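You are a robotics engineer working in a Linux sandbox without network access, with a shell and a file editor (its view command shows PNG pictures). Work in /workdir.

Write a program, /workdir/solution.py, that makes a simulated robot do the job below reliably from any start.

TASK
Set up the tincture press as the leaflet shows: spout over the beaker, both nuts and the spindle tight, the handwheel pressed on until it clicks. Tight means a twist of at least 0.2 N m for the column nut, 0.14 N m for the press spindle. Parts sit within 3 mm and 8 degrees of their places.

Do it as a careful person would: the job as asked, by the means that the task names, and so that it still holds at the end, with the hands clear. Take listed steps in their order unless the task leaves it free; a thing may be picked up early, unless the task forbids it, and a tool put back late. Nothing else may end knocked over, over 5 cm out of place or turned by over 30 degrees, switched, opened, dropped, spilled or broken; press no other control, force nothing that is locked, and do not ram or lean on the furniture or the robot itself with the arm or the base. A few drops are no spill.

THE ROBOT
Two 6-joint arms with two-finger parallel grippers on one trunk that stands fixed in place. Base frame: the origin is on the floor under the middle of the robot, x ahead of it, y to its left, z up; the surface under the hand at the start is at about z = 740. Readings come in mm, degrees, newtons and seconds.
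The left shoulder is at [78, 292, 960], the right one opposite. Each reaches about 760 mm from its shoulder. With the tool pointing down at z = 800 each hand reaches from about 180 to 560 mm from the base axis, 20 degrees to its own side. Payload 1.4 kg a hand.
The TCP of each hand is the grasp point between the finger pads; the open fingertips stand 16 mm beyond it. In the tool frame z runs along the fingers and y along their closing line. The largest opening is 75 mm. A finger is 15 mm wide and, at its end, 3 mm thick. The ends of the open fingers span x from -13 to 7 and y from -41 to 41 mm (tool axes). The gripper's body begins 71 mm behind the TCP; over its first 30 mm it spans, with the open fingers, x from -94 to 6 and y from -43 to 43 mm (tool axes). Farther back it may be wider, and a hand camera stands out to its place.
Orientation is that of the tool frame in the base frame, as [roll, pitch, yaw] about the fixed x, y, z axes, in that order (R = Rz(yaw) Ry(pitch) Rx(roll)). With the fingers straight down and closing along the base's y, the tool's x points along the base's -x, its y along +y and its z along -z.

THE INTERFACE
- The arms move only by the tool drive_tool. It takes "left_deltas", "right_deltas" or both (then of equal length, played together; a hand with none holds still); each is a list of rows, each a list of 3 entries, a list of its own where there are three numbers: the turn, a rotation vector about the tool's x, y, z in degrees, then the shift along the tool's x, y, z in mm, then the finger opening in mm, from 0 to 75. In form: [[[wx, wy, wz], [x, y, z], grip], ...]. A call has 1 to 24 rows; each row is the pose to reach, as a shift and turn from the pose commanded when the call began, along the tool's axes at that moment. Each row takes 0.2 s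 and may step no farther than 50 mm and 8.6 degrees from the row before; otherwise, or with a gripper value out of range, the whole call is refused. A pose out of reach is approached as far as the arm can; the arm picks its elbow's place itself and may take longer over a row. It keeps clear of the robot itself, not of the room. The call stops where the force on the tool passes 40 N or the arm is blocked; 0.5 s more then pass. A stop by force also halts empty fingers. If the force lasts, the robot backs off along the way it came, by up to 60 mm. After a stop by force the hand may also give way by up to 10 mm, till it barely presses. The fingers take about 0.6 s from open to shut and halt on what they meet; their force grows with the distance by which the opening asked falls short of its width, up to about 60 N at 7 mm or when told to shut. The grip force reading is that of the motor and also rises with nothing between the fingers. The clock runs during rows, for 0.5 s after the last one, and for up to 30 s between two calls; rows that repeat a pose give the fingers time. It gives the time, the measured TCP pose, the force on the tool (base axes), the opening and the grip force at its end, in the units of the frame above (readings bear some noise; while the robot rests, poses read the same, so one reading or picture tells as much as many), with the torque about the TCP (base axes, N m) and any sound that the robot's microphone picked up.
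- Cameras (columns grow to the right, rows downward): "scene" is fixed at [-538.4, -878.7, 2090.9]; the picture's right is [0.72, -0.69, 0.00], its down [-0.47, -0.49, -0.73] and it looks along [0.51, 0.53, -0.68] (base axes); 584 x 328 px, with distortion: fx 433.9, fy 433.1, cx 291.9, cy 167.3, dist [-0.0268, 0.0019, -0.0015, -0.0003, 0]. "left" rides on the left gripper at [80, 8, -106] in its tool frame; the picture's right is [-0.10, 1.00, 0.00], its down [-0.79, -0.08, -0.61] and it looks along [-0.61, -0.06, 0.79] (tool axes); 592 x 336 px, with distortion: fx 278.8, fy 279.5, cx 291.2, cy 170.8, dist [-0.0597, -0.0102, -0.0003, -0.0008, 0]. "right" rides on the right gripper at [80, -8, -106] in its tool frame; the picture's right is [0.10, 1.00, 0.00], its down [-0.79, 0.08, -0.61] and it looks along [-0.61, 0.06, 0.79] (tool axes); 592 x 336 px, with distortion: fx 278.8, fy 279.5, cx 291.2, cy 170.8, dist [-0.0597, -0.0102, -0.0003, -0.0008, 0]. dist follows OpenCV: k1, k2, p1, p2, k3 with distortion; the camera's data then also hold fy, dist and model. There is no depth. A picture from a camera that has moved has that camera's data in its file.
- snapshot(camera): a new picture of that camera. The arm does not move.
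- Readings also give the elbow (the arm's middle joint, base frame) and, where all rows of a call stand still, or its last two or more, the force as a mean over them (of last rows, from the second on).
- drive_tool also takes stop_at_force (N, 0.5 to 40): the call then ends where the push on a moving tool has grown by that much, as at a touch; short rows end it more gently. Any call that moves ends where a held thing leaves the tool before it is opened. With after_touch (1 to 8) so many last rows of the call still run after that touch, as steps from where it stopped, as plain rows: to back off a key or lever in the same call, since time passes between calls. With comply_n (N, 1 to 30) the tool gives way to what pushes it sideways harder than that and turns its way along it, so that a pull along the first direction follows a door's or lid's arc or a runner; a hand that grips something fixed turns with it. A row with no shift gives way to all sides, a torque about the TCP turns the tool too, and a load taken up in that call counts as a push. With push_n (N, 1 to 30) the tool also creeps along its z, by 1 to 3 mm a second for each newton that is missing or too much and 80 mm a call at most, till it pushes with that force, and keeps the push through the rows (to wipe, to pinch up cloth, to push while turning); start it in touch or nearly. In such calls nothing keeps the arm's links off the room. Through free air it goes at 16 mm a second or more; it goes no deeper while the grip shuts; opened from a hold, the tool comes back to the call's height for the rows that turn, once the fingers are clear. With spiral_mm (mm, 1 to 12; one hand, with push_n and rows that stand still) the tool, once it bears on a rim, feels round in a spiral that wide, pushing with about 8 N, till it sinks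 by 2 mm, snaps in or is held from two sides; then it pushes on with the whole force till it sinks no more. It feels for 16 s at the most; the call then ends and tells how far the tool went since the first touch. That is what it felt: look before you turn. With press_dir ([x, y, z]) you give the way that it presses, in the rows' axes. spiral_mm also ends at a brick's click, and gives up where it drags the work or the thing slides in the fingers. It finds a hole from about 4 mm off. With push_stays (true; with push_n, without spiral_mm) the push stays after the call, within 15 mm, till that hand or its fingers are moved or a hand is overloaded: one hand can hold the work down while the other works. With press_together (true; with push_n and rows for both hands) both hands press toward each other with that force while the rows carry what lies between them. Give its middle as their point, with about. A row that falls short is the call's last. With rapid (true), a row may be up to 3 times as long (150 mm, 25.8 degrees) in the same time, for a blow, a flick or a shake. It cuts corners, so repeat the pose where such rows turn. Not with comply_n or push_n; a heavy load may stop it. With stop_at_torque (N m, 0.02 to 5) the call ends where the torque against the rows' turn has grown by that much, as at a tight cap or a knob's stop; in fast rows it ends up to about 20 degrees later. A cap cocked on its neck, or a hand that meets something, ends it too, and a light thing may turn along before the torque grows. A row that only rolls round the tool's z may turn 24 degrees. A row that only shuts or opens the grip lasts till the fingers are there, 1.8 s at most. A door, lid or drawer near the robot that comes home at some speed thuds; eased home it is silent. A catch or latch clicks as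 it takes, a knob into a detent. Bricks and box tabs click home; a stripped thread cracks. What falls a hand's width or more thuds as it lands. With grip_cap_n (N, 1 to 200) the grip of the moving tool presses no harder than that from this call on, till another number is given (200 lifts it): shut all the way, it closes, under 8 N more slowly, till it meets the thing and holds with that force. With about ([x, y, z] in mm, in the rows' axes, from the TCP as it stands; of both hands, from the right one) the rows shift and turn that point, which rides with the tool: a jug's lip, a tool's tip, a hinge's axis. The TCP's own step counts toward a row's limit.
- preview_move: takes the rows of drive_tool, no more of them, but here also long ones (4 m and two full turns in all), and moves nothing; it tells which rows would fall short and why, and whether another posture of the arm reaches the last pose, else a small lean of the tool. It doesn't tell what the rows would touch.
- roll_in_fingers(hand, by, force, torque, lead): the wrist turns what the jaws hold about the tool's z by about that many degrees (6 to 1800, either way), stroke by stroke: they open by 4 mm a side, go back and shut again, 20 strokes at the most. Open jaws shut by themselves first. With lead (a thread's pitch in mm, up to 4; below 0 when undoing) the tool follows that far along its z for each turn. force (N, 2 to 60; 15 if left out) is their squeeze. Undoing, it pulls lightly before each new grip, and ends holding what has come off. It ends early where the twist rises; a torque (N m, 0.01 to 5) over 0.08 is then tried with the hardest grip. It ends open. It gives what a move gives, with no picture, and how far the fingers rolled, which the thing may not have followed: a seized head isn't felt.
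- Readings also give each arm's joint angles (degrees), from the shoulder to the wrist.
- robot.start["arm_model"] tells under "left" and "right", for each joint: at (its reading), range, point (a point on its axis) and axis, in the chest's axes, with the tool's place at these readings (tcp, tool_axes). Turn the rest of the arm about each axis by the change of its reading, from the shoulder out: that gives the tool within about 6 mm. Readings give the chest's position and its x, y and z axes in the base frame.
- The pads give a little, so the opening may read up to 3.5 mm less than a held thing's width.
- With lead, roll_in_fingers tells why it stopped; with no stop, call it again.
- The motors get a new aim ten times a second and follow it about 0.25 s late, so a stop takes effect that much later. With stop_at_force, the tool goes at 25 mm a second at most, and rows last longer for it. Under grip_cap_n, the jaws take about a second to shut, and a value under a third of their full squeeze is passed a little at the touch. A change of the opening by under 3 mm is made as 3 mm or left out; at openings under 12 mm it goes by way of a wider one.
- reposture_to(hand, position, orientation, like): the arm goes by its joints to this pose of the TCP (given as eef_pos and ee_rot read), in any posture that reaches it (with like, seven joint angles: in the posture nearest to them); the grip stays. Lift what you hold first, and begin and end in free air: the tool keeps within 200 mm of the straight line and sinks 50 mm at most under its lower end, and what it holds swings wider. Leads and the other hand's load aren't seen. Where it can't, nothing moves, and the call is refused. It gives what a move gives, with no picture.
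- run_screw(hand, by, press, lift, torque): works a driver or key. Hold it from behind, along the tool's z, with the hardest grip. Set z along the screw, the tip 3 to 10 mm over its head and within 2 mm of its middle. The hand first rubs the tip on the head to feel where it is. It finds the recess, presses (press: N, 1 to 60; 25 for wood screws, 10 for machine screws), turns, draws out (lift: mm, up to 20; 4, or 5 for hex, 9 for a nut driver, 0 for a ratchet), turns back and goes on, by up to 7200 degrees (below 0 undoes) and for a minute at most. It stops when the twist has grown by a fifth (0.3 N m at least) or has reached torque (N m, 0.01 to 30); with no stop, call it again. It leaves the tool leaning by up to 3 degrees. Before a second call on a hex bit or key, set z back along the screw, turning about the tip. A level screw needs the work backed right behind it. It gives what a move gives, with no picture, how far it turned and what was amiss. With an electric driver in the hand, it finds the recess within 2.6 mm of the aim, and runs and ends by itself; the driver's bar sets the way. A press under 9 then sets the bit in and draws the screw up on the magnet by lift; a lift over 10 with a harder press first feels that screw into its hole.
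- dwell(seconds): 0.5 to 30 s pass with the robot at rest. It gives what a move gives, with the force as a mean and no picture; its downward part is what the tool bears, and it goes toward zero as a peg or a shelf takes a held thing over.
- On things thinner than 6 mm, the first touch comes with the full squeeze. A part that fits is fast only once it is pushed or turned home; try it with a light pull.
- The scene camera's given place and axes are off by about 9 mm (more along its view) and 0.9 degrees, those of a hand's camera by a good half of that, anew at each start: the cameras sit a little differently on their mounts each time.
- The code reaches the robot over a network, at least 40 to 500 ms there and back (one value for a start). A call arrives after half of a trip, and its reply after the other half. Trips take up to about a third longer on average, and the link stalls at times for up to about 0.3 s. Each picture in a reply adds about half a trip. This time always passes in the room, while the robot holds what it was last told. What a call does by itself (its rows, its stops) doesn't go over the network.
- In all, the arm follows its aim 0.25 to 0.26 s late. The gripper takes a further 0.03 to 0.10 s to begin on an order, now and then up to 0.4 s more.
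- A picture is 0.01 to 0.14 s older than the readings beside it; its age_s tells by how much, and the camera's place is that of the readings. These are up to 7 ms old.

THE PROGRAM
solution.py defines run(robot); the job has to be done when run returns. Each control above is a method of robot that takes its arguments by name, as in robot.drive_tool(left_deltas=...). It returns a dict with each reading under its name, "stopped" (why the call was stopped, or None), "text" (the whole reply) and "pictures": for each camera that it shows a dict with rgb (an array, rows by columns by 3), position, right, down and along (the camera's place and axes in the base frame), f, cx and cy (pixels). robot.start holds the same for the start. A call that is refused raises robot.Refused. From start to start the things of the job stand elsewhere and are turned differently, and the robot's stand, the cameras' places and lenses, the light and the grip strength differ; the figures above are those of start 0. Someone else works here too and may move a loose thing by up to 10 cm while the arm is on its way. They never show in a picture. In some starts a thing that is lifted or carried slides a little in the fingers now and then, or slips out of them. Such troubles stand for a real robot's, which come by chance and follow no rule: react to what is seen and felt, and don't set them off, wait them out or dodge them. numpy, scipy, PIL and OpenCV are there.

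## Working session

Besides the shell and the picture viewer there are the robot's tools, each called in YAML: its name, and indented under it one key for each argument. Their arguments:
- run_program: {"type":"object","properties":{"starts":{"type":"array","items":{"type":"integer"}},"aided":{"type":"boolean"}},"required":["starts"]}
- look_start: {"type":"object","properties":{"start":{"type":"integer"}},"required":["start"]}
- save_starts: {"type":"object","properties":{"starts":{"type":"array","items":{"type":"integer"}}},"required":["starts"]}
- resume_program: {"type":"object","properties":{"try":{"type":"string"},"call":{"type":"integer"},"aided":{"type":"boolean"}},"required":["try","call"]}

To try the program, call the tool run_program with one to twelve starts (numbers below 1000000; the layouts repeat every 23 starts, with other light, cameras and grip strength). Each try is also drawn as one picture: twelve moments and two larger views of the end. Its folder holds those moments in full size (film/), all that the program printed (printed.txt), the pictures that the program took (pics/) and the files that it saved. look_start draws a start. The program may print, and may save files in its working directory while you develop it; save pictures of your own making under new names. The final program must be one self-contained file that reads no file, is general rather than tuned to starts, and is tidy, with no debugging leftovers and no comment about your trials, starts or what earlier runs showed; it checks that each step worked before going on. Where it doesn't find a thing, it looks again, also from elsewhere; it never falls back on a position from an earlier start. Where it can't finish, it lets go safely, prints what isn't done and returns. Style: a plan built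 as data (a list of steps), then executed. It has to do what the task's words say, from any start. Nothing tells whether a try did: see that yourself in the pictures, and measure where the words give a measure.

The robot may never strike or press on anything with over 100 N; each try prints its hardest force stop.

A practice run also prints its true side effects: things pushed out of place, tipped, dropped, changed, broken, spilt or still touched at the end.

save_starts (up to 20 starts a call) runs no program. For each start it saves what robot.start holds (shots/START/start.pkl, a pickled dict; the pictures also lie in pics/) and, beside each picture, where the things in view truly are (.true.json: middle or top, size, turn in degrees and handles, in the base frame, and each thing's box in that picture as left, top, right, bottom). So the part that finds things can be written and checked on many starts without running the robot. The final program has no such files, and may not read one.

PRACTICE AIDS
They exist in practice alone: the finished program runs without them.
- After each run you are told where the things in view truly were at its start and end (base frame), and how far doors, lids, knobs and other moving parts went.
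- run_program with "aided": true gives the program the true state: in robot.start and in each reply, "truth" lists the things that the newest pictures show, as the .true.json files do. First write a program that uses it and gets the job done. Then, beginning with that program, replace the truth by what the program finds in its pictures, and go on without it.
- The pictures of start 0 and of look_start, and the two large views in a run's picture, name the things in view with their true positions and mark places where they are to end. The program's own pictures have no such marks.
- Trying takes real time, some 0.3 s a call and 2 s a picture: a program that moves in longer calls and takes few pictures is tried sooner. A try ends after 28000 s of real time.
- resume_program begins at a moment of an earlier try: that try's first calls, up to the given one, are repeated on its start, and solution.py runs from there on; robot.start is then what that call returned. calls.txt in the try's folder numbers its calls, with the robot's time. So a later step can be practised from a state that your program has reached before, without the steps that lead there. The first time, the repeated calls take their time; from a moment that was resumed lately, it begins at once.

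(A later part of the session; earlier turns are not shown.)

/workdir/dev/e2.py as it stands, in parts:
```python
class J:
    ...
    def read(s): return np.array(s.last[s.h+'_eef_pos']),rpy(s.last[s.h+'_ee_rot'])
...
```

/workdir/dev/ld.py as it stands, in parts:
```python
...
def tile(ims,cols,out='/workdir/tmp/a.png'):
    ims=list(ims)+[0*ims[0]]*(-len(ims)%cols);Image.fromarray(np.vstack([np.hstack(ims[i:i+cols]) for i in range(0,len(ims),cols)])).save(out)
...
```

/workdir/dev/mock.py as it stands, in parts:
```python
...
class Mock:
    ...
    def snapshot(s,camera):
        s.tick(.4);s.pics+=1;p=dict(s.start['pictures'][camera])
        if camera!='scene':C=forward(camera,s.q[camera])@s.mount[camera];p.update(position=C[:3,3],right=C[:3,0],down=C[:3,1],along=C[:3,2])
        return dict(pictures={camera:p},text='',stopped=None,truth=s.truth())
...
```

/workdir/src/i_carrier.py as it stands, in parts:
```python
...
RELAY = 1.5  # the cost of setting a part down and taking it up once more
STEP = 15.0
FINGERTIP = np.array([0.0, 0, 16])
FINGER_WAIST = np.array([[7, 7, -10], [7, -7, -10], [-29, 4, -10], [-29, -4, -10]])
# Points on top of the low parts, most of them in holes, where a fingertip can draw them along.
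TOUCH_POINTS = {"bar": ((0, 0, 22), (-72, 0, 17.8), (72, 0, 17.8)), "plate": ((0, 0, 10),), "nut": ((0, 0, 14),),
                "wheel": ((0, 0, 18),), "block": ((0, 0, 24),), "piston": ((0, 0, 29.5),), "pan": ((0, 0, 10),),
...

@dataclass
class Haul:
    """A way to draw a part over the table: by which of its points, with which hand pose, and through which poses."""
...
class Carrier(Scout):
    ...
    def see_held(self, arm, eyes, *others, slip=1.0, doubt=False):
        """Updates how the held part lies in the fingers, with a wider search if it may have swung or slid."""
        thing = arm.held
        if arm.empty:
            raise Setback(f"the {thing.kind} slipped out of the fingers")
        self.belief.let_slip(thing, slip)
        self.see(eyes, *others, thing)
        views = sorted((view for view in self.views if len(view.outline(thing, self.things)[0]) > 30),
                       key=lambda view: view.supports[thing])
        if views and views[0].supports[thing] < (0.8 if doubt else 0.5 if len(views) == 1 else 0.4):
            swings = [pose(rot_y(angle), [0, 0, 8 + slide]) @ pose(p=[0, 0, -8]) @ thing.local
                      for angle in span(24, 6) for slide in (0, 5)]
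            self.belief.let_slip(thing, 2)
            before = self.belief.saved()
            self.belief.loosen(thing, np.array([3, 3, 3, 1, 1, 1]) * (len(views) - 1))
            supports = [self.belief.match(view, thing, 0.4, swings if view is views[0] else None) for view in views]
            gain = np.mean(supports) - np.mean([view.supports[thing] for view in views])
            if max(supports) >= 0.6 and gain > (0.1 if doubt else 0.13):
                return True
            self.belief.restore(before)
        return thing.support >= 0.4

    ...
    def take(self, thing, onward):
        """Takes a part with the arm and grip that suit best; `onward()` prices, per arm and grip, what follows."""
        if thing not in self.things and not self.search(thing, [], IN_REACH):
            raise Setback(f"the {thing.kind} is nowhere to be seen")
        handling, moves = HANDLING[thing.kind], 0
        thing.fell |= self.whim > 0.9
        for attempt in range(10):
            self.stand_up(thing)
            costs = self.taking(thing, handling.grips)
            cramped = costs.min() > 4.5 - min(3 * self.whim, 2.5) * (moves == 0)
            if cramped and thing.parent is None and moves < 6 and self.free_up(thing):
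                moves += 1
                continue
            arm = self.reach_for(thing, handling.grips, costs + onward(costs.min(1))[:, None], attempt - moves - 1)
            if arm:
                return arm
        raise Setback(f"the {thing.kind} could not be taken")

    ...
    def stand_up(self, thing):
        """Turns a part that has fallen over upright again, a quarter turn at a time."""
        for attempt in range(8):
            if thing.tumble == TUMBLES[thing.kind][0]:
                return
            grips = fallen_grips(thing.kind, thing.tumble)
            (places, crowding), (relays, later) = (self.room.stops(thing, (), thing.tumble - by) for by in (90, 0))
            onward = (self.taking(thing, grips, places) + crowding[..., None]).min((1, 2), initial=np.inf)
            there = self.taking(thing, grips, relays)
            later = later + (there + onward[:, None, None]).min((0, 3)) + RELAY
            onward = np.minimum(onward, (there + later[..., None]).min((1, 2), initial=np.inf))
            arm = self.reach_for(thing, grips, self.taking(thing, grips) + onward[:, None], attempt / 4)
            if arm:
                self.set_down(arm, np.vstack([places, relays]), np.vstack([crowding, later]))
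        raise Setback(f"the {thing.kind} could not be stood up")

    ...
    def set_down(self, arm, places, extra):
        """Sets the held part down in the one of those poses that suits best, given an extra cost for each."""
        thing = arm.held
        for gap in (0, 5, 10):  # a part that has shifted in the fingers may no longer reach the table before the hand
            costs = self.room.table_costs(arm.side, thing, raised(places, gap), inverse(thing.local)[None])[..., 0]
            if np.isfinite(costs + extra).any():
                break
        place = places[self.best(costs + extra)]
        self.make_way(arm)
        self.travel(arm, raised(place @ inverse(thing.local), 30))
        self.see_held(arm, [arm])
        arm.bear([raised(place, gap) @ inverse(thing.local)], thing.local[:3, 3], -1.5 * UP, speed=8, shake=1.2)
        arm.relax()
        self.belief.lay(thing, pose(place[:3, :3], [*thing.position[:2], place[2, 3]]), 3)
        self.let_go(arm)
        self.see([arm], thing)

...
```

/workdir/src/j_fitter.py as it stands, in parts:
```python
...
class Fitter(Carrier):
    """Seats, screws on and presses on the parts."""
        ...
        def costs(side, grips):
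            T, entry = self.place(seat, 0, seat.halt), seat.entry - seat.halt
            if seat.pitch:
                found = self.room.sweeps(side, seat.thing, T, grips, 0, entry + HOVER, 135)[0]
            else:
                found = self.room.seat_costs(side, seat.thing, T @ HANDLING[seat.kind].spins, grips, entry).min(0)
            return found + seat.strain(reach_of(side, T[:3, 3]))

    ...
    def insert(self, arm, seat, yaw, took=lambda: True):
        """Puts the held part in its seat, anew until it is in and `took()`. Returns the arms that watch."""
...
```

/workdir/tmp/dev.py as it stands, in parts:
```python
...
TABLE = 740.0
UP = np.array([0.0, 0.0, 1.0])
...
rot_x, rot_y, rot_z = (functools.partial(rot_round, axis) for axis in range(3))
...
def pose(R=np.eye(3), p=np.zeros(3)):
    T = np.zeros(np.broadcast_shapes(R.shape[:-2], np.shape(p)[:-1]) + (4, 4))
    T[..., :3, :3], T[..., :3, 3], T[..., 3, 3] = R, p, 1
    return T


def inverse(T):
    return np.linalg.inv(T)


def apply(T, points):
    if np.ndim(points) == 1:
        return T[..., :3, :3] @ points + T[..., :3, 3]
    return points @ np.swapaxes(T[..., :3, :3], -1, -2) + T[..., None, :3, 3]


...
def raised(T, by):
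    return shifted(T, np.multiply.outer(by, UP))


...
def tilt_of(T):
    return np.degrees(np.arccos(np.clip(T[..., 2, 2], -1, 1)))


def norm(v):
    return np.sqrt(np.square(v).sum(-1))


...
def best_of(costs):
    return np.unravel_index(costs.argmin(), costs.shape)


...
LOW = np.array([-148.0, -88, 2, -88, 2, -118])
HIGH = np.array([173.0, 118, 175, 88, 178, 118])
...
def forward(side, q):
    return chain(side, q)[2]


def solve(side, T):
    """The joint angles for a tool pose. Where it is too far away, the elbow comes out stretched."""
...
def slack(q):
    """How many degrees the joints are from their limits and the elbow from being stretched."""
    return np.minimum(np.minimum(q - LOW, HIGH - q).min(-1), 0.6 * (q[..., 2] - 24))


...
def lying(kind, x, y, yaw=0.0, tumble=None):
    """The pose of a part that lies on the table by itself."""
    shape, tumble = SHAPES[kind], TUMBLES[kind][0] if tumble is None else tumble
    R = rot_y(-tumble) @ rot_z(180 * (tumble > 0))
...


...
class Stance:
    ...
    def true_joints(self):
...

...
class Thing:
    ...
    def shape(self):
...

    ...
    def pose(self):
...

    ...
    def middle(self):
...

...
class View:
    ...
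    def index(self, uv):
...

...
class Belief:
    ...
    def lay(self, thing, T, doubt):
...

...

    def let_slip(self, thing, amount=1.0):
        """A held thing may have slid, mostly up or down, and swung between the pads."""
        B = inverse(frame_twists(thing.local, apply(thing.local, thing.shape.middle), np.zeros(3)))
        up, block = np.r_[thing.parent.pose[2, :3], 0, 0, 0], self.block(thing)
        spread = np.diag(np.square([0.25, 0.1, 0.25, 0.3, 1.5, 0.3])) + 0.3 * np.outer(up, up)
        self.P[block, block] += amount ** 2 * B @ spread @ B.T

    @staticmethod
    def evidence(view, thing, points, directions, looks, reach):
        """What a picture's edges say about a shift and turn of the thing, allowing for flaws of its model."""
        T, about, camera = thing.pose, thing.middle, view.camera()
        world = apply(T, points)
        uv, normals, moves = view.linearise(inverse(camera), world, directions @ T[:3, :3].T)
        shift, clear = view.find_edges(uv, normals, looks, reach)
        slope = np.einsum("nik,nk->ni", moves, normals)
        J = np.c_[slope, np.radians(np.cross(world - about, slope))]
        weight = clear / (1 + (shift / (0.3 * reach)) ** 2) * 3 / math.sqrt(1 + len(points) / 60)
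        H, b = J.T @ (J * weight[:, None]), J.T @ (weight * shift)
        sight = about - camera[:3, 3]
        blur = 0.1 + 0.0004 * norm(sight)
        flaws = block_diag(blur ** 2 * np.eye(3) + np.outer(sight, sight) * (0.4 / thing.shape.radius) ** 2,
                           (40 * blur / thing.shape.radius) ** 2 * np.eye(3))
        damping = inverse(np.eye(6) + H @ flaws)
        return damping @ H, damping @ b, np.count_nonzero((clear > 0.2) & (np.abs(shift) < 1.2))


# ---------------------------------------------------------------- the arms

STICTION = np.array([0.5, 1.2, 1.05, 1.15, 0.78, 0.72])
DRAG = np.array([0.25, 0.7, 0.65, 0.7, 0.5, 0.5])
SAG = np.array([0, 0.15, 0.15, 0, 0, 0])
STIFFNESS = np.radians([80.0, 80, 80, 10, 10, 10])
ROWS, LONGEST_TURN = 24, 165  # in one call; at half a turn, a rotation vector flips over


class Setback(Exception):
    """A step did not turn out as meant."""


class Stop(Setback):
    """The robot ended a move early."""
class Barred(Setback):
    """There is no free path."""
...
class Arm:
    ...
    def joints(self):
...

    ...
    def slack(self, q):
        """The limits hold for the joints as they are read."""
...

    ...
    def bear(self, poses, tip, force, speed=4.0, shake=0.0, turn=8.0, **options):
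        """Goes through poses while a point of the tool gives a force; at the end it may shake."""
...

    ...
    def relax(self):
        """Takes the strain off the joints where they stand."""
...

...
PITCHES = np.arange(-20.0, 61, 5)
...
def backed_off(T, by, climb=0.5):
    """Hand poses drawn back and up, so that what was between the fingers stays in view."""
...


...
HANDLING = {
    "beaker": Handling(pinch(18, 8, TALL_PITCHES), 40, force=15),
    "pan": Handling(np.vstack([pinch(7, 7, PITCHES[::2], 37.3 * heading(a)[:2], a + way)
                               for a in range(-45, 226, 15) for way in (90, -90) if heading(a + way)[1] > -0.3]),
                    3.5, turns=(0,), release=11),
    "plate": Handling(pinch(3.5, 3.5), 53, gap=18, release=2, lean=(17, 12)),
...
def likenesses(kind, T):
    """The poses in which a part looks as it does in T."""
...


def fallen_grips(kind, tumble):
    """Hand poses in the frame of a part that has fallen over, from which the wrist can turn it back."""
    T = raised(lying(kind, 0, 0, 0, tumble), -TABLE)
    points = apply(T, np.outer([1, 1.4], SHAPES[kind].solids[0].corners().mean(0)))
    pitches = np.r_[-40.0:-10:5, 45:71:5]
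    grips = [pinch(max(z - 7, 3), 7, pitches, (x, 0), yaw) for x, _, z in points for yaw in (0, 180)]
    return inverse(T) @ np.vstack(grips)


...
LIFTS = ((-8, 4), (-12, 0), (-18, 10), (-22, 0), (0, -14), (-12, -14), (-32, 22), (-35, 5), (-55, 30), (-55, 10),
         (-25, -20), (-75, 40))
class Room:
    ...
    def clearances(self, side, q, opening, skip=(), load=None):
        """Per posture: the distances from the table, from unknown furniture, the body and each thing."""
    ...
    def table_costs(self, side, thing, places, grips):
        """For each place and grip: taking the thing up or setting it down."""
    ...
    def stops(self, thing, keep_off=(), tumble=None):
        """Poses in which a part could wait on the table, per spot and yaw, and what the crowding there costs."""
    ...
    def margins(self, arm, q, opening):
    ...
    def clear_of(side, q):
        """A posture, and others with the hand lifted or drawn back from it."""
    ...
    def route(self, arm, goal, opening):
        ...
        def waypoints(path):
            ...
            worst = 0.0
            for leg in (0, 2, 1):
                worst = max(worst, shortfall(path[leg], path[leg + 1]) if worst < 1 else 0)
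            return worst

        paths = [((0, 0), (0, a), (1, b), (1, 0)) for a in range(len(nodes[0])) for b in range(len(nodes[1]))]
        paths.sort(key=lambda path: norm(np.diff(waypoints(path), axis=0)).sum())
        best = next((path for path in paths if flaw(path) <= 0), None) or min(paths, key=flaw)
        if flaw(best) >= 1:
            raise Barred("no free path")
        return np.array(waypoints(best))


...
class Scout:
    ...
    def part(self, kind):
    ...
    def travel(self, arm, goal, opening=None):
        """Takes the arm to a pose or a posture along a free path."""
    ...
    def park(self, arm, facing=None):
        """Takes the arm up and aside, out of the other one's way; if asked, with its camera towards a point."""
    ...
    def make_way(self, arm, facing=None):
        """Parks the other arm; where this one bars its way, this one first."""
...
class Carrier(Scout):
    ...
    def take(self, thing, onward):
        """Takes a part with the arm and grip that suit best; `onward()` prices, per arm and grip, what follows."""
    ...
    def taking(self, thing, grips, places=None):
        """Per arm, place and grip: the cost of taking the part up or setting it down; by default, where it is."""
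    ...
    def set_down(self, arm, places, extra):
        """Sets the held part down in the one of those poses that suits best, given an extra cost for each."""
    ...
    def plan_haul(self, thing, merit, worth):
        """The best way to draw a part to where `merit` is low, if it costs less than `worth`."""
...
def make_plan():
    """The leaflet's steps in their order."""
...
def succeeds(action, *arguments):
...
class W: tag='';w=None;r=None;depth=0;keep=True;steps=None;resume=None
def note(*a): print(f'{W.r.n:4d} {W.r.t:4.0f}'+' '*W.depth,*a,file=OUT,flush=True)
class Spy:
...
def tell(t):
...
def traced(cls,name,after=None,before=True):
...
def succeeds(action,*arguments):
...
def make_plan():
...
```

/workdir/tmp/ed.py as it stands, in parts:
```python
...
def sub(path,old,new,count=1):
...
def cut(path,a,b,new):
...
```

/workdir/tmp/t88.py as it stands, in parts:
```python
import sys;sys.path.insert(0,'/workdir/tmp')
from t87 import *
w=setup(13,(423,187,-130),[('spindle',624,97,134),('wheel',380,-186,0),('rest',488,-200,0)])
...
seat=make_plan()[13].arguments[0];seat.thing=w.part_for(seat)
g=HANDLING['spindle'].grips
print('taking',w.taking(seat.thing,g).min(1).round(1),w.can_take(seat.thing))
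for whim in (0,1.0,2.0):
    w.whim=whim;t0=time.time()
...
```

```bash
cd /workdir; cat > tmp/t90.py <<'E'
import sys;sys.path.insert(0,'/workdir/tmp')
src=open('/workdir/tmp/t88.py').read();exec(src[:src.index("for whim")].replace("print(","(lambda *a:0)("))
t=seat.thing;c=w.taking(t,g);a,k,j=best_of(c);arm=w.arms[a];H=likenesses('spindle',t.pose)[k]@g[j]
names=['table','room','body']+[x.kind for x in w.things]
def show(q,tag=''):
    gp=w.room.clearances(arm.side,q[None],46)[0];print(tag,q.round(),forward(arm.side,q)[:3,3].round(),round(float(arm.slack(q))),{m:round(float(x)) for m,x in zip(names,gp) if x<33})
print('pitch',180-tilt_of(H),'now',arm.joints.round(),arm.opening)
show(solve(arm.side,H),'grip');q=solve(arm.side,backed_off(H,70));show(q,'goal')
for n in w.room.clear_of(arm.side,q):
    show(n);print('      min along',w.room.margins(arm,np.linspace(q,n,20),46).min().round())
w.park(arm.other)
h=w.plan_haul(t,lambda p:norm(p[...,:2,3]-[450,-50])/100,7);print(h and (h.cost,h.arm.side,h.hand[:3,3],h.path[-1][:3,3]))
E
python tmp/t90.py 2>&1 | cut -c1-200
```

```text
pitch 36.70000000000002 now [-19. -15. 104.  80.  90.   2.] 0.0
grip [ 18.  73.  44.  30.  74. -23.] [637.  84. 758.] 12 {'table': 1, 'room': 32, 'base': 15, 'bar': 11, 'nut': 16, 'spindle': 10}
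goal [ 16.  59.  57.  31.  73. -25.] [616. 105. 822.] 20 {'base': 5, 'bar': 28, 'basket': 33}
 [ 16.  59.  57.  31.  73. -25.] [616. 105. 822.] 20 {'base': 5, 'bar': 28, 'basket': 33}
      min along 5.0
 [ 16.  51.  61.  35.  73. -25.] [599. 110. 870.] 22 {'block': 26, 'base': -13, 'bar': -19, 'basket': 32, 'nut': -2}
      min along -19.0
 [ 16.  47.  57.  43.  73. -25.] [590. 113. 919.] 20 {'base': -10, 'bar': -6, 'nut': -20}
      min along -25.0
 [ 16.  41.  67.  39.  73. -25.] [570. 118. 920.] 26 {'base': -13, 'bar': -5, 'nut': -19}
      min along -36.0
 [ 16.  37.  57.  53.  73. -25.] [553. 123. 993.] 20 {}
      min along -24.0
 [ 16.  59.  43.  45.  73. -25.] [622. 103. 883.] 11 {'base': 11, 'bar': 1, 'nut': 6}
      min along 1.0
 [ 16.  47.  43.  57.  73. -25.] [583. 115. 980.] 11 {}
      min along -13.0
 [ 16.  27.  79.  41.  73. -25.] [519. 133. 965.] 33 {}
      min along -36.0
 [ 16.  24.  62.  61.  73. -25.] [ 496.  140. 1058.] 23 {}
      min along -26.0
 [ 16.   4.  87.  56.  73. -25.] [ 416.  163. 1059.] 31 {}
      min along -36.0
 [ 16.   4.  67.  76.  73. -25.] [ 383.  173. 1139.] 11 {}
      min along -27.0
 [ 16.  34.  37.  76.  73. -25.] [ 507.  137. 1095.] 8 {}
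      min along -15.0
 [ 16. -16.  97.  66.  73. -25.] [ 315.  193. 1091.] 21 {}
      min along -30.0
 [ 14.  46.  68.  34.  71. -27.] [587. 135. 878.] 26 {'base': -23, 'bar': -32, 'nut': -15}
      min along -32.0
 [ 15.  48.  62.  38.  72. -26.] [596. 126. 886.] 23 {'base': -15, 'bar': -33, 'nut': -19}
      min along -33.0
 [ 15.  51.  55.  41.  72. -25.] [604. 117. 890.] 19 {'base': -7, 'bar': -22, 'nut': -15}
      min along -22.0
 [ 11.  35.  73.  41.  70. -29.] [558. 165. 934.] 29 {'base': 21, 'bar': 16, 'nut': 10}
      min along -28.0
 [ 13.  41.  60.  47.  71. -28.] [576. 147. 949.] 22 {'base': 20, 'bar': 24, 'nut': 11}
      min along -30.0
 [ 14.  47.  47.  53.  72. -26.] [592. 130. 958.] 14 {'base': 26, 'bar': 32, 'nut': 19}
      min along -18.0
 drive right 22 other [-19. -15. 104.  80.  90.   2.]
   [ 36   4  99  77  92 -96] tcp [ 328 -163  986] body [ 161 -228 1224] 52 103 oth 366 {}
   [-19 -15 105  80  92   4] tcp [ 244 -367 1031] body [ 145 -338 1131] 32 56 oth 448 {}
(np.float64(4.5817871288752325), 'left', array([638.74,  87.38, 783.61]), array([448.67, -27.1 , 745.38]))
```

```bash
cd /workdir/tmp; cat ed.py; cat > e35.py <<'E'
from ed import *
sub('f_','''@dataclass
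class Handling:''','''def swung(grips, angle):
    """The grips as they are once the part has swung round between the pads."""
    return grips @ pose(rot_y(angle), [0, 0, 8]) @ pose(p=[0, 0, -8])


@dataclass
class Handling:''')
sub('f_','pitches = np.r_[-40.0:-10:5, 45:71:5]','pitches = np.r_[-40.0:-10:5, -5:40:20, 45:71:5]')
cut('f_','''    @staticmethod
    def clear_of''','''        if flaw(best) >= 1:''','''    @staticmethod
    def ways_out(side, start, swings):
        """Short paths from a posture that swing the arm aside and then lift the hand or draw it back."""
        for q in np.clip(start + np.outer(swings, [1, 0, 0, 0, 0, 0]), LOW - 5, HIGH + 5):
            T, lifted = forward(side, q), q + [[0, a, b, -a - b, 0, 0] for a, b in LIFTS]
            back = solve(side, np.array([backed_off(T, by, climb) for by in (70, 140) for climb in (0, 0.5, 1.5)]))
            for end in (q, *np.clip(np.vstack([lifted, back]), LOW + 3, HIGH - 3)):
                yield [tuple(start), tuple(q), tuple(end)]

    def route(self, arm, goal, opening):
        """The shortest of some paths through the joints' space that keeps clear of everything."""
        start = arm.stance.true_joints()
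        ends = forward(arm.side, np.array([start, goal]))[:, :3, 3]
        at_ends = np.minimum(self.margins(arm, np.array([start, goal]), opening), 30)

        @functools.lru_cache(maxsize=None)
        def shortfall(a, b):
            q = np.linspace(a, b, 2 + int(np.abs(np.subtract(b, a)).max() / 2.5))
            wanted = np.minimum((at_ends + 0.2 * norm(forward(arm.side, q)[:, None, :3, 3] - ends)).min(1), 33) - 4
            return ((wanted - self.margins(arm, q, opening)) / (9 + 0.35 * wanted.clip(0))).max()

        def flaw(path):
            return max(0, *(shortfall(*sorted(leg)) for leg in zip(path, path[1:])))

        for swings in ((0,), (0, 9, -9, 20, -20)):
            outs, ins = ([way for way in self.ways_out(arm.side, q, swings) if flaw(way) < 1] for q in (start, goal))
            paths = [out + way_in[::-1] for out in outs for way_in in ins]
            paths = sorted(paths, key=lambda path: norm(np.diff(path, axis=0)).sum())
            paths = paths[:400] + paths[400::10]
            best = next((path for path in paths if flaw(path) <= 0), None) or min(paths, key=flaw, default=None)
            if best and flaw(best) < 1:
                return np.array(list(dict.fromkeys(best[:-1])) + best[-1:])
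''')
sub('f_','''        if flaw(best) >= 1:
            raise Barred("no free path")
        return np.array(waypoints(best))''','''        raise Barred("no free path")''')
sub('i_','''STEP = 15.0
''','''STEP = 15.0
# Ways to set a part down, for when the hand would meet the table first: from how high, tipped how far, at what cost.
LETDOWNS = ((0, 0, 0), (5, 0, 10), (0, 12, 10), (0, -12, 10), (10, 0, 20), (5, 12, 20), (5, -12, 20),
            (0, 25, 30), (0, -25, 30), (0, 40, 40), (0, -40, 40))
''')
sub('i_','''            onward = (self.taking(thing, grips, places) + crowding[..., None]).min((1, 2), initial=np.inf)
''','''            onward = np.min([self.taking(thing, swung(grips, swing), raised(places, gap)) + crowding[..., None] + cost
                             for gap, swing, cost in LETDOWNS[:4]], (0, 2, 3), initial=np.inf)
''')
cut('i_','''        thing = arm.held
        for gap in (0, 5, 10):''','''        arm.relax()
        self.belief.lay(thing, pose(place''','''        thing, costs = arm.held, []
        for gap, swing, cost in LETDOWNS:
            if np.min(costs, initial=np.inf) > cost:
                grip = swung(inverse(thing.local), swing)[None]
                costs.append(self.room.table_costs(arm.side, thing, raised(places, gap), grip)[..., 0] + extra + cost)
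        way, spot, yaw = self.best(np.array(costs))
        (gap, swing, _), place = LETDOWNS[way], places[spot, yaw]
        hand = place @ swung(inverse(thing.local), swing)
        self.make_way(arm)
        self.travel(arm, raised(hand, 30 + TABLE - apply(hand @ thing.local, thing.shape.skin)[:, 2].min()))
        self.see_held(arm, [arm])
        hand = raised(place, gap) @ swung(inverse(thing.local), swing)
        arm.bear([hand], thing.local[:3, 3], -1.5 * UP, speed=8, shake=1.2)
''')
sub('i_','''            cramped = costs.min() > 4.5 - min(3 * self.whim, 2.5) * (moves == 0)
''','''            cramped = costs.min() > np.interp(self.whim * (moves == 0), (0, 0.8, 1.5, 2), (4.5, 2, 2, 1))
''')
E
python e35.py; cd ..; grep -n "clear_of\b" src/*.py; sed -n '/def set_down/,/def nearest_side/p' src/i_carrier.py; (python tmp/t88.py 2>&1 | cut -c1-170 | tail -32) & (time python tmp/t87.py > tmp/o87.txt 2>&1); wait; cut -c1-170 tmp/o87.txt | tail -22; cat dev/x14.py; cat mk.sh
```

```text
import sys,glob
def sub(path,old,new,count=1):
    if '/' not in path:path=glob.glob(f'/workdir/src/{path}*.py')[0][9:]
    s=open('/workdir/'+path).read()
    if s.count(old)<1:print('MISSING in',path,':',old[:70]);return
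    if s.count(old)>1 and count==1:print('AMBIGUOUS in',path,':',old[:70]);return
    open('/workdir/'+path,'w').write(s.replace(old,new))
def cut(path,a,b,new):
    "replace from the start of a up to (not including) b"
    if '/' not in path:path=glob.glob(f'/workdir/src/{path}*.py')[0][9:]
    s=open('/workdir/'+path).read()
    if s.count(a)!=1:print('BAD START in',path,s.count(a),a[:70]);return
    i=s.index(a);j=len(s) if b is None else s.index(b,i+1)
    open('/workdir/'+path,'w').write(s[:i]+new+s[j:])
    def set_down(self, arm, places, extra):
        """Sets the held part down in the one of those poses that suits best, given an extra cost for each."""
        thing, costs = arm.held, []
        for gap, swing, cost in LETDOWNS:
            if np.min(costs, initial=np.inf) > cost:
                grip = swung(inverse(thing.local), swing)[None]
                costs.append(self.room.table_costs(arm.side, thing, raised(places, gap), grip)[..., 0] + extra + cost)
        way, spot, yaw = self.best(np.array(costs))
        (gap, swing, _), place = LETDOWNS[way], places[spot, yaw]
        hand = place @ swung(inverse(thing.local), swing)
        self.make_way(arm)
        self.travel(arm, raised(hand, 30 + TABLE - apply(hand @ thing.local, thing.shape.skin)[:, 2].min()))
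        self.see_held(arm, [arm])
        hand = raised(place, gap) @ swung(inverse(thing.local), swing)
        arm.bear([hand], thing.local[:3, 3], -1.5 * UP, speed=8, shake=1.2)
        arm.relax()
        self.belief.lay(thing, pose(place[:3, :3], [*thing.position[:2], place[2, 3]]), 3)
        self.let_go(arm)
        self.see([arm], thing)

    def nearest_side(self, thing):
[('block', array([442., 172., 898.])), ('plate', array([440., 172., 810.])), ('herb', array([440., 173., 841.])), ('wheel', array([ 380., -186.,  749.])), ('piston', arra
taking [[inf inf inf inf inf inf inf inf inf inf inf inf 1.9 inf inf inf inf inf inf inf inf inf inf inf inf inf inf inf inf inf]
 [inf inf inf inf inf inf inf inf inf inf inf inf inf inf inf inf inf inf inf inf inf inf inf inf inf inf inf inf inf inf]] True
 drive right 22 other [-19. -15. 104.  80.  90.   2.]
   [ 36   4  99  77  92 -96] tcp [ 328 -163  986] body [ 161 -228 1224] 52 103 oth 366 {}
   [-19 -15 105  80  92   4] tcp [ 244 -367 1031] body [ 145 -338 1131] 32 56 oth 448 {}
 drive left 18 other [-19. -15. 105.  80.  92.   4.]
   [-18 -11 101  77  88   0] tcp [ 276  369 1034] body [ 170  346 1129] 32 68 oth 454 {}
   [ 16  58  57  32  72 -24] tcp [617 102 825] body [ 375  207 1080] 52 219 oth 455 {'base': 7}
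29.661668062210083
 drive left 2 other [-19. -15. 105.  80.  92.   4.]
   [ 16  59  58  31  72 -24] tcp [614 108 812] body [ 377  209 1074] 52 220 oth 456 {'base': 2}
   [ 16  59  58  31  72 -24] tcp [614 108 812] body [ 377  209 1074] 52 220 oth 456 {'base': 2}
5.192397832870483
 drive left 21 other [-19. -15. 105.  80.  92.   4.]
   [ 14  56  57  34  73 -25] tcp [620 126 841] body [ 373  219 1091] 52 216 oth 460 {'base': 2, 'bar': 7}
   [-17 -16 105  84  81 -53] tcp [ 247  368 1031] body [ 218  348 1110] 21 102 oth 449 {}
 drive right 3 other [-17. -16. 105.  84.  81. -53.]
   [-19 -15 105  80  92   4] tcp [ 244 -367 1031] body [ 145 -338 1131] 32 56 oth 449 {}
   [-19 -15 105  80  92   4] tcp [ 244 -367 1031] body [ 145 -338 1131] 32 56 oth 449 {}
 drive right 22 other [-17. -16. 105.  84.  81. -53.]
   [-18 -13 103  77  93   1] tcp [ 263 -371 1031] body [ 159 -346 1128] 32 61 oth 454 {}
   [  39   62   65    8   98 -102] tcp [617  63 829] body [ 320  -95 1050] 52 169 oth 293 {}
6.309371471405029
[363. -16. 747.] [469.63  90.79 936.3 ]
direct [array([inf, inf, inf, inf, inf, inf, inf, 4. , 3.1, 2.8, 2.8, 2.8, 2.8, 2.9, 3.5, 3.7, 3.9]), array([ inf,  inf,  inf,  inf,  inf,  inf,  inf,  inf,  inf,  inf,  
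taking [[0.1 0.1 0.1 0.1 0.1 0.1 0.  0.  0.1 0.1 0.1 0.1 0.1 0.2 inf inf inf]
 [0.1 0.1 0.1 0.1 0.1 0.1 0.1 0.  0.  0.  0.  0.  0.  0.1 inf inf inf]]
90 [363.   -16.   753.22]
 drive left 10 other [ 38.  17.  88.  65.  86. -31.]
   [ 56 -24 122  42 116  27] tcp [ 265   97 1022] body [ 133  151 1042] 32 51 oth 95 {}
   [-21 -14 104  80  89   0] tcp [ 249  369 1032] body [ 149  342 1133] 32 60 oth 323 {}
 drive right 11 other [-21. -14. 104.  80.  89.   0.]
   [ 39  18  89  63  87 -26] tcp [349 -85 952] body [ 209 -185 1206] 52 114 oth 322 {}
   [ 46  31  99  39 103  48] tcp [341 -17 828] body [229 -23 919] 32 38 oth 283 {}
180 [363. -16. 747.]
 drive right 11 other [-21. -14. 104.  80.  89.   0.]
   [ 46  29 101  35 102  44] tcp [344 -15 833] body [230 -33 920] 32 40 oth 291 {}
   [ 43  12 143 -21  90   1] tcp [333 -46 820] body [ 238 -152  842] 32 44 oth 332 {}

def run(robot):
    W.r=Spy(robot)
    u=Up(open('/workdir/runs/030_start75/s0124.pkl','rb'));u.link=Link(W.r);d=u.load();W.r.n=165;w=W.w=d['w'];make_plan()
    for s,o in zip(W.seats,d['seats']):s.thing=o.thing
    for arm in w.arms:
        arm.take_in(robot.start);arm.grip=robot.start[arm.side+'_opening'];arm.regain(arm.joints)
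    s=W.seats[2];t=s.thing
    t.local=inverse(w.base.pose)@shifted(t.pose,np.array([-6,0,4.]));w.belief.loosen(t,(3,3,3,4,4,4));w.belief.loosen(w.part('pan'),SEATED)
    w.examine(t.middle,230,w.base,w.part('pan'),t)
    succeeds(w.inspect,[w.views[0].arm],s,0)
    print(carry_out(w,W.plan[4]))
# dev build: tmp/dev.py; with "s" as first argument also solution.py
cat src/[a-y]_*.py dev/exp.py > tmp/dev.py; python -m py_compile tmp/dev.py
if [ "$1" = s ]; then shift; cat tmp/dev.py $(for f in "$@"; do echo dev/$f.py; done) > solution.py; python -m py_compile solution.py; fi
real	0m50.470s
user	0m48.581s
sys	0m1.299s
```

```bash
cd /workdir/tmp; python - <<'E'
from ed import *
sub('f_','np.array(list(dict.fromkeys(best[:-1])) + best[-1:])','np.array(best)')
E
cd ..; cat dev/exp.py | cut -c1-260; sed -n 1,60p src/e_arms.py; sed -n 30,52p runs/034_start84/calls.txt | tr '\n' ';'
```

```text
import pickle,traceback,time,os
np.set_printoptions(precision=1,suppress=True,linewidth=250)
KIND={'press base':'base','small beaker':'beaker','drip pan':'pan','drain plate':'plate','press basket':'basket','herb bundle':'herb','press piston':'piston','pressure block':'block','crossbar':'bar','column nut':'nut','press spindle':'spindle','handwheel':'wh
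OUT=open('notes.txt','w')
class W: tag='';w=None;r=None;depth=0;keep=True;steps=None;resume=None
def note(*a): print(f'{W.r.n:4d} {W.r.t:4.0f}'+' '*W.depth,*a,file=OUT,flush=True)
class Spy:
    def __init__(s,r): s.r=r;s.start=r.start;s.Refused=r.Refused;s.n=0;s.t=0;s.last=[];s.rep=r.start;s.see(r.start)
    def see(s,rep):
        tr=rep.get('truth') or []
        if isinstance(tr,dict):tr=tr.get('things',[])
        s.last=[t for t in tr if t['name'] in KIND] or s.last
    def __getattr__(s,name):
        def f(**k):
            rep=getattr(s.r,name)(**k);s.n+=1;s.see(rep);s.t=rep.get('time_s',s.t)
            if name!='snapshot':s.rep=rep
            extra=[l for l in rep['text'].split('\n') if l and not l.startswith(('left','right','time_s','chest'))]
            if extra and name!='snapshot':note('#',name,' | '.join(extra)[:300])
            return rep
        return f
class Pk(pickle.Pickler):
    def persistent_id(s,o):
        if isinstance(o,type) and globals().get(o.__name__) is o:return ('c',o.__name__)
        if isinstance(o,Link):return ('l',o.clicks)
    def reducer_override(s,o):
        if isinstance(o,View):return (object.__new__,(View,),{k:v for k,v in vars(o).items() if k not in('rgb','image','free_depth','edge_maps','stripes')})
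        if isinstance(o,np.ndarray) and o.dtype==np.float32 and o.size>30000:return (np.float32,(o.astype(np.float16),))
        return NotImplemented
class Up(pickle.Unpickler):
    def persistent_load(s,p):
        if p[0]=='c':return globals()[p[1]]
        if s.link is not None:s.link.clicks=p[1]
        return s.link
def keep(name):
    if W.keep:
        with open(name,'wb') as f:Pk(f,4).dump(dict(w=W.w,n=W.r.n,truth=W.r.last,tag=W.tag,seats=getattr(W,'seats',None)))
def tell(t):
    c=t.middle if t.kind!='pan' else apply(t.pose,np.array([0,-11.6,11]));tr=sorted([x for x in W.r.last if KIND[x['name']]==t.kind],key=lambda x:norm(x['centre']-c))
    return f'{t.kind} s{t.support:.2f} '+(f"e{(c-tr[0]['centre']).round().astype(int)} z{tr[0]['centre'][2]-740:.0f} t{tilt_of(t.pose):.0f}/{tr[0]['tilt']}"+(f" y{wrap(yaw_of(t.pose)-tr[0]['yaw']):.0f}" if t.kind in('pan','base') else '') if tr else f'{t.middl
def brief(o):
    if isinstance(o,Arm):return o.side[0].upper()
    if isinstance(o,(Thing,Seat)):return o.kind
    if o is None:return '-'
    if isinstance(o,(bool,np.bool_,int,str)):return str(o)
    if isinstance(o,float):return f'{o:.1f}'
    if isinstance(o,Haul):return f'haul c{o.cost:.1f} {brief(o.arm)} pt{o.point} pitch{180-tilt_of(o.hand):.0f} to{o.path[-1][:2,3].round()} way{[t.kind for t in o.in_the_way]}'
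    if isinstance(o,np.ndarray) and o.size<=3:return str(o)
    if isinstance(o,np.ndarray) and o.shape==(4,4):return f'{o[:3,3].round()}p{180-tilt_of(o):.0f}'
    if isinstance(o,(list,tuple)) and len(o)<4:return '('+' '.join(map(brief,o))+')'
    return '.'
def traced(cls,name,after=None,before=True):
    f=getattr(cls,name)
    def g(self,*a,**k):
        if before:note(name,*map(brief,a))
        W.depth+=1
        try:r=f(self,*a,**k)
        finally:W.depth-=1
        if after:note('>',name,after(self,r,*a))
        return r
    setattr(cls,name,g)
def rel(w,seat):
    D=inverse(w.place(seat))@seat.thing.pose;return f'rel{D[:3,3]} tilt{tilt_of(D):.1f} yaw{yaw_of(D):.0f} '+tell(seat.thing)
def lagof(a):return f'lag{a.aim+a.sag-a.joints}'
_look=Arm.look
def look(self):
    v=_look(self);v.n=W.r.n;return v
Arm.look=look
_see=Scout.see
def see(self,arms,*wanted,**k):
    r=_see(self,arms,*wanted,**k);keep(f's{W.r.n:04d}.pkl');note('see',*[a.side[0] for a in arms],*[tell(t) for t in dict.fromkeys(wanted)]);return r
Scout.see=see
traced(Scout,'survey',lambda w,r:[a.offset for a in w.arms].__repr__().replace('array','')+' '+'; '.join(tell(t) for t in w.things))
traced(Scout,'search',lambda w,r,t,*a:f'{r} '+tell(t));traced(Scout,'examine');traced(Scout,'confirm',lambda w,r,a,t:f'{r} '+tell(t),False)
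traced(Carrier,'grasp',lambda w,r,a,t,*g:f'{r} local{t.local[:3,3]} open{a.opening} pitch{180-tilt_of(a.pose):.0f} '+tell(t))
for n in 'take','set_down','put_aside','draw_near','free_up','let_go':traced(Carrier,n)
traced(Carrier,'plan_haul',lambda w,r,*a:brief(r),False);traced(Carrier,'drag',lambda w,r,a,t,*x:tell(t)+f' at{t.middle.round()} yaw{yaw_of(t.pose):.0f}')
traced(Fitter,'insert',lambda w,r,a,s,*x:f'reach{reach_of(a.side,s.thing.position):.0f} pitch{180-tilt_of(a.pose):.0f}')
traced(Fitter,'touch_down',lambda w,r,a,e,s,*x:rel(w,s),False);traced(Fitter,'ease_down',lambda w,r,a,e,s,*x:f'{r} '+rel(w,s)+' '+lagof(a),False)
_turn=Fitter.turn
def turn(self,arm,*a,**k):
    r=_turn(self,arm,*a,**k);W.tq=W.r.rep[arm.side+'_torque'];return r
Fitter.turn=turn
traced(Fitter,'stack',lambda w,r,s:rel(w,s),False)
traced(Fitter,'stroke',lambda w,r,a,s,T,g,f,l:f'{f-r:.0f}/{f-l:.0f} T{W.tq} '+rel(w,s),False);traced(Fitter,'recover');traced(Fitter,'start_thread')
def succeeds(action,*arguments):
    try:action(*arguments)
    except Setback as e:
        note('SETBACK',e,[f.name for f in traceback.extract_tb(e.__traceback__) if f.name not in('g','succeeds')]);return False
    except Exception:
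        note('SETBACK EXC',traceback.format_exc());return False
    return True
_carry=carry_out
def carry_out(fitter,step):
    W.w=fitter;k=W.plan.index(step)
    if W.steps is not None and k not in W.steps:return True
    W.tag=next((a.kind for a in step.arguments if isinstance(a,Seat)),step.action.__name__);keep(f'step{k:02d}.pkl');note('STEP',k,step.says);ok=_carry(fitter,step);note('DONE' if ok else 'FAILED',k,W.tag);return ok
_plan=make_plan
def make_plan():
    W.plan=_plan();W.seats=[s.arguments[0] for s in W.plan if s.arguments and isinstance(s.arguments[0],Seat)];return W.plan
_run=run
def run(robot):
    W.r=Spy(robot)
    try:
        if W.resume is None:_run(W.r)
        else:
            u=Up(open(W.resume,'rb'));u.link=Link(W.r);d=u.load();W.r.n=d['n'];make_plan()
            for s,o in zip(W.seats,d['seats']):s.thing=o.thing
            all(carry_out(d['w'],s) or not s.needed for s in W.plan[int(W.resume[-6:-4]):])
    except Exception:note(traceback.format_exc());print('EXC')
    note('END cpu',round(time.process_time()))
_regain=Arm.regain
def regain(self,q):
    note('# regain',self.side[0],'aim',self.aim,'dev',self.joints-self.aim-self.sag,'F',W.r.rep[self.side+'_ft_force'],W.r.rep[self.side+'_torque']);return _regain(self,q)
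Arm.regain=regain
traced(Carrier,'slip_off',lambda w,r,a:f'open{a.opening} '+' '.join(f"{t['name'][-5:]} z{t['centre'][2]-740:.0f} t{t['tilt']}" for t in W.r.last if t['name'] in('drip pan','drain plate')))
traced(Fitter,'coax',lambda w,r,s:rel(w,s));traced(Carrier,'poke',lambda w,r,a,t,*x:f'pitch{180-tilt_of(a.pose):.0f}')


# ---------------------------------------------------------------- the arms

STICTION = np.array([0.5, 1.2, 1.05, 1.15, 0.78, 0.72])
DRAG = np.array([0.25, 0.7, 0.65, 0.7, 0.5, 0.5])
SAG = np.array([0, 0.15, 0.15, 0, 0, 0])
STIFFNESS = np.radians([80.0, 80, 80, 10, 10, 10])
ROWS, LONGEST_TURN = 24, 165  # in one call; at half a turn, a rotation vector flips over


class Setback(Exception):
    """A step did not turn out as meant."""


class Stop(Setback):
    """The robot ended a move early."""


class Barred(Setback):
    """There is no free path."""


class Strayed(Setback):
    """The arm has not followed its path."""


class Link:
    """The robot, with a count of the clicks that it has heard."""

    def __init__(self, robot):
        self.robot, self.start, self.clicks = robot, robot.start, 0

    def call(self, name, **arguments):
        try:
            reply = getattr(self.robot, name)(**arguments)
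        except self.robot.Refused as refusal:
            raise Setback(f"{name} was refused: {refusal}") from None
        self.clicks += bool(re.search("heard.*(snap|click)", reply["text"]))
        return reply


def read_joints(reply, side):
    R = Rotation.from_euler("xyz", reply[side + "_ee_rot"], degrees=True).as_matrix()
    return solve(side, pose(R, reply[side + "_eef_pos"]))


def row_length(A, B, shift, turn):
    angle = np.degrees(np.arccos(np.clip(((A[..., :3, :3] * B[..., :3, :3]).sum((-1, -2)) - 1) / 2, -1, 1)))
    return np.maximum(norm(A[..., :3, 3] - B[..., :3, 3]) / shift, angle / turn)


class Arm:
    """One arm. Poses given to it are true ones; it allows for its joints' offsets and friction."""

    def __init__(self, robot, side, belief):
        self.robot, self.side, self.belief = robot, side, belief
        self.offset, self.droop = np.zeros(6), np.zeros(6)
        self.stance = Stance(self, read_joints(robot.start, side), robot.start[side + "_opening"])
        self.aim, self.grip = self.stance.joints, 75.0
30 98.0 s snapshot;31 100.0 s drive_tool;32 100.1 s snapshot;33 102.2 s drive_tool;34 105.7 s drive_tool;35 105.9 s snapshot;36 108.0 s drive_tool;37 110.6 s drive_tool;38 111.6 s drive_tool;39 113.7 s drive_tool;40 117.6 s drive_tool;41 120.3 s drive_tool;42 120.5 s snapshot;43 122.0 s drive_tool;44 129.2 s drive_tool;45 132.6 s drive_tool;46 132.7 s snapshot;47 134.7 s drive_tool;48 134.9 s snapshot;49 137.0 s drive_tool;50 140.4 s drive_tool;51 140.6 s snapshot;52 143.3 s drive_tool;
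```

```bash
cd /workdir; cat > dev/x15.py <<'E'

traced(Carrier,'stand_up',lambda w,r,t:tell(t)+f' tumble{t.tumble}')
def run(robot):
    global LETDOWNS
    W.r=Spy(robot)
    rep=dict(W.r.snapshot(camera='left'));pics=dict(rep['pictures']);pics.update(W.r.snapshot(camera='right')['pictures'])
    W.r.start={**robot.start,'pictures':pics};make_plan()
    w=W.w=Fitter(W.r)
    for t in w.parts:t.fell=t.kind=='nut'
    succeeds(w.survey)
    note([(t.middle,t.tumble) for t in w.things if t.kind=='nut'])
    for t in [t for t in w.things if t.kind=='nut' and t.tumble]:
        for w.whim in (0,.5,1):
            if succeeds(w.stand_up,t):break
            succeeds(w.recover)
    w.whim=0
    def bar():
        global LETDOWNS
        t=w.part('bar');g=HANDLING['bar'].grips
        arm=w.take(t,lambda _:np.tile(np.abs(PITCHES-45)/10,(2,1)))
        LETDOWNS=((0,40,0),(0,-40,0));w.set_down(arm,*w.room.stops(t))
    succeeds(bar);succeeds(w.clear_off);note('END cpu',round(time.process_time()))
E
sh mk.sh s x15
```

```text
(no output)
```

resume_program:
  try: "034_start84"
  call: 41
  aided: true

```text
start 84: the program ran to its end; ended at 242 s after 45 calls; force stops 0; side effects: none; picture: runs/035_start84/film.png
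truly, at the start (base frame, mm): press base middle [556.0, -10.0, 842.0], turned -90.0 degrees; small beaker middle [377.0, -379.0, 760.0], turned -68.0 degrees; drip pan middle [590.0, 187.0, 751.0], turned 122.0 degrees; drain plate middle [724.0, 310.0, 745.0], turned -144.0 degrees; press basket middle [395.0, 404.0, 775.0], turned 44.0 degrees; herb bundle middle [355.0, 204.0, 764.0], turned -119.0 degrees; press piston middle [541.0, 472.0, 755.0], turned -179.0 degrees; pressure block middle [419.0, 28.0, 752.0], turned 104.0 degrees; crossbar middle [686.0, -5.0, 751.0], turned 89.0 degrees; column nut middle [458.0, -322.0, 747.0], turned -58.0 degrees; column nut middle [376.0, -92.0, 747.0], turned -155.0 degrees; press spindle middle [544.0, -227.0, 751.0], turned -30.0 degrees; handwheel middle [401.0, -195.0, 749.0], turned 12.0 degrees
truly, at the end (base frame, mm): press base middle [556.0, -10.0, 842.0], turned -90.0 degrees; small beaker middle [377.0, -379.0, 760.0], turned -68.0 degrees; drip pan middle [590.0, 187.0, 751.0], turned 122.0 degrees; drain plate middle [724.0, 310.0, 745.0], turned -144.0 degrees; press basket middle [395.0, 404.0, 775.0], turned 44.0 degrees; herb bundle middle [355.0, 204.0, 764.0], turned -119.0 degrees; press piston middle [541.0, 472.0, 755.0], turned -179.0 degrees; pressure block middle [419.0, 28.0, 752.0], turned 104.0 degrees; crossbar middle [686.0, -5.0, 751.0], turned 89.0 degrees; column nut middle [458.0, -322.0, 747.0], turned -58.0 degrees; column nut middle [363.0, -16.0, 747.0], turned 173.0 degrees; press spindle middle [370.0, 97.0, 751.0], turned 45.0 degrees; handwheel middle [401.0, -195.0, 749.0], turned 12.0 degrees; screw rest middle [538.0, -350.0, 757.0], turned -90.0 degrees
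```

```bash
cd /workdir; cut -c1-220 runs/035_start84/notes.txt | head -90
```

```text
   2    0 survey
   2    0  # regain l aim [-20.2 -15.4 106.5  76.   89.3   3.6] dev [ 0.  -0.1 -0.1  0.   0.   0. ] F [3.1, -0.8, 2.5] [0.08, -0.06, -0.04]
   3  122  # regain r aim [ 24.9  15.8 113.7  36.4  85.3 -11.8] dev [ 0.  -0.1 -0.1  0.   0.   0. ] F [-0.4, -0.7, 2.0] [-0.03, 0.0, -0.07]
  19  136  search base . .
  19  136   examine [574.6 -35.9 842.5] 425.7
  22  171    see r
  22  171   examine [290.   0. 750.] 425.7
  25  185    see l
  25  185  > search True base s0.80 e[-3 -2  1] z102 t0/0 y-0
  25  185  search bar . .
  25  185  > search True bar s0.76 e[-4 -3  0] z11 t0/0
  25  185 > survey [([ 0.4,  1.1, -1.9,  3.1,  0.8, -3.8]), ([ 0.8,  0.7, -1.8,  2.5,  2.2,  0.3])] block s0.00 e[-5 -3  0] z12 t0/0; plate s0.00 e[-3 -3  0] z5 t0/0; herb s0.00 e[-3  0  0] z24 t0/0; wheel s0.00 e[-6 -3 
  25  185 [(array([ 452.6, -327.1,  747. ]), 0), (array([357.3, -18.3, 747. ]), 0)]
  25  185 take bar .
  25  185  stand_up bar
  25  185  > stand_up bar s0.76 e[-4 -3  0] z11 t0/0 tumble0
  25  185  free_up bar
  25  185   draw_near bar
  25  185    > plan_haul -
  25  185   put_aside spindle .
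  25  185    take spindle .
  25  185     stand_up spindle
  25  185     > stand_up spindle s0.00 e[-5 -5 -1] z11 t83/83 tumble83.3
  29  207      see r
  29  207      search spindle (.) .
  29  207      > search True spindle s0.62 e[-3 -4 -2] z11 t83/83
  29  207     > confirm True spindle s0.62 e[-3 -4 -2] z11 t83/83
  29  207     grasp R spindle [ 0. -0.  0.]p180 [-7.  0. 72.]p68
  31  209      see r spindle s0.68 e[-3 -4 -2] z11 t83/83
  34  215      see r spindle s0.68 e[-2 -4 -1] z11 t83/83
  37  219      see r spindle s0.82 e[-2 -4 -1] z52 t82/82
  37  219     > grasp True local[-65.5   0.3  33. ] open25.0 pitch14 spindle s0.82 e[-2 -4 -1] z52 t82/82
  37  219    set_down R . .
  39  226     see r spindle s0.76 e[-3  0  0] z43 t83/84
  41  232     let_go R
  44  235     see r spindle s0.56 e[-4  0 -1] z11 t83/83
  44  235  stand_up bar
  44  235  > stand_up bar s0.00 e[-3 -5  0] z11 t0/0 tumble0
  44  235  free_up bar
  44  235   draw_near bar
  44  235    > plan_haul -
  44  235   draw_near bar
  44  235    > plan_haul -
  44  235 SETBACK the arms cannot get there ['bar', 'take', 'reach_for', 'best']
  45  242 END cpu 59
```

```bash
cd /workdir; python - <<'E'
s=open('dev/x15.py').read()
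s=s.replace("    for t in w.parts:t.fell=t.kind=='nut'\n    succeeds(w.survey)\n","    succeeds(w.survey)\n    t=min([t for t in w.things if t.kind=='nut'],key=lambda t:abs(t.middle[1]));t.fell=True;w.belief.lay(t,lying('nut',*t.middle[:2],0,180),4)\n")
s=s.replace("    succeeds(bar);","    succeeds(w.place_base,*W.plan[1].arguments);succeeds(bar);")
open('dev/x15.py','w').write(s)
E
sh mk.sh s x15
```

```text
(no output)
```

resume_program:
  try: "034_start84"
  call: 41
  aided: true

```text
start 84: the program ran to its end; ended at 472 s after 139 calls; force stops 0; side effects: none; picture: runs/036_start84/film.png
truly, at the start (base frame, mm): press base middle [556.0, -10.0, 842.0], turned -90.0 degrees; small beaker middle [377.0, -379.0, 760.0], turned -68.0 degrees; drip pan middle [590.0, 187.0, 751.0], turned 122.0 degrees; drain plate middle [724.0, 310.0, 745.0], turned -144.0 degrees; press basket middle [395.0, 404.0, 775.0], turned 44.0 degrees; herb bundle middle [355.0, 204.0, 764.0], turned -119.0 degrees; press piston middle [541.0, 472.0, 755.0], turned -179.0 degrees; pressure block middle [419.0, 28.0, 752.0], turned 104.0 degrees; crossbar middle [686.0, -5.0, 751.0], turned 89.0 degrees; column nut middle [458.0, -322.0, 747.0], turned -58.0 degrees; column nut middle [376.0, -92.0, 747.0], turned -155.0 degrees; press spindle middle [544.0, -227.0, 751.0], turned -30.0 degrees; handwheel middle [401.0, -195.0, 749.0], turned 12.0 degrees
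truly, at the end (base frame, mm): press base middle [476.0, 44.0, 842.0], turned -49.0 degrees; small beaker middle [377.0, -379.0, 760.0], turned -68.0 degrees; drip pan middle [590.0, 187.0, 751.0], turned 122.0 degrees; drain plate middle [724.0, 310.0, 745.0], turned -144.0 degrees; press basket middle [395.0, 404.0, 775.0], turned 44.0 degrees; herb bundle middle [355.0, 204.0, 764.0], turned -119.0 degrees; press piston middle [541.0, 472.0, 755.0], turned -179.0 degrees; pressure block middle [374.0, 296.0, 752.0], turned 52.0 degrees; crossbar middle [444.0, -120.0, 751.0], turned 118.0 degrees; column nut middle [458.0, -322.0, 747.0], turned -58.0 degrees; column nut middle [344.0, -50.0, 747.0], turned -176.0 degrees; press spindle middle [544.0, -227.0, 751.0], turned -30.0 degrees; handwheel middle [401.0, -195.0, 749.0], turned 12.0 degrees; screw rest middle [538.0, -350.0, 757.0], turned -90.0 degrees
```

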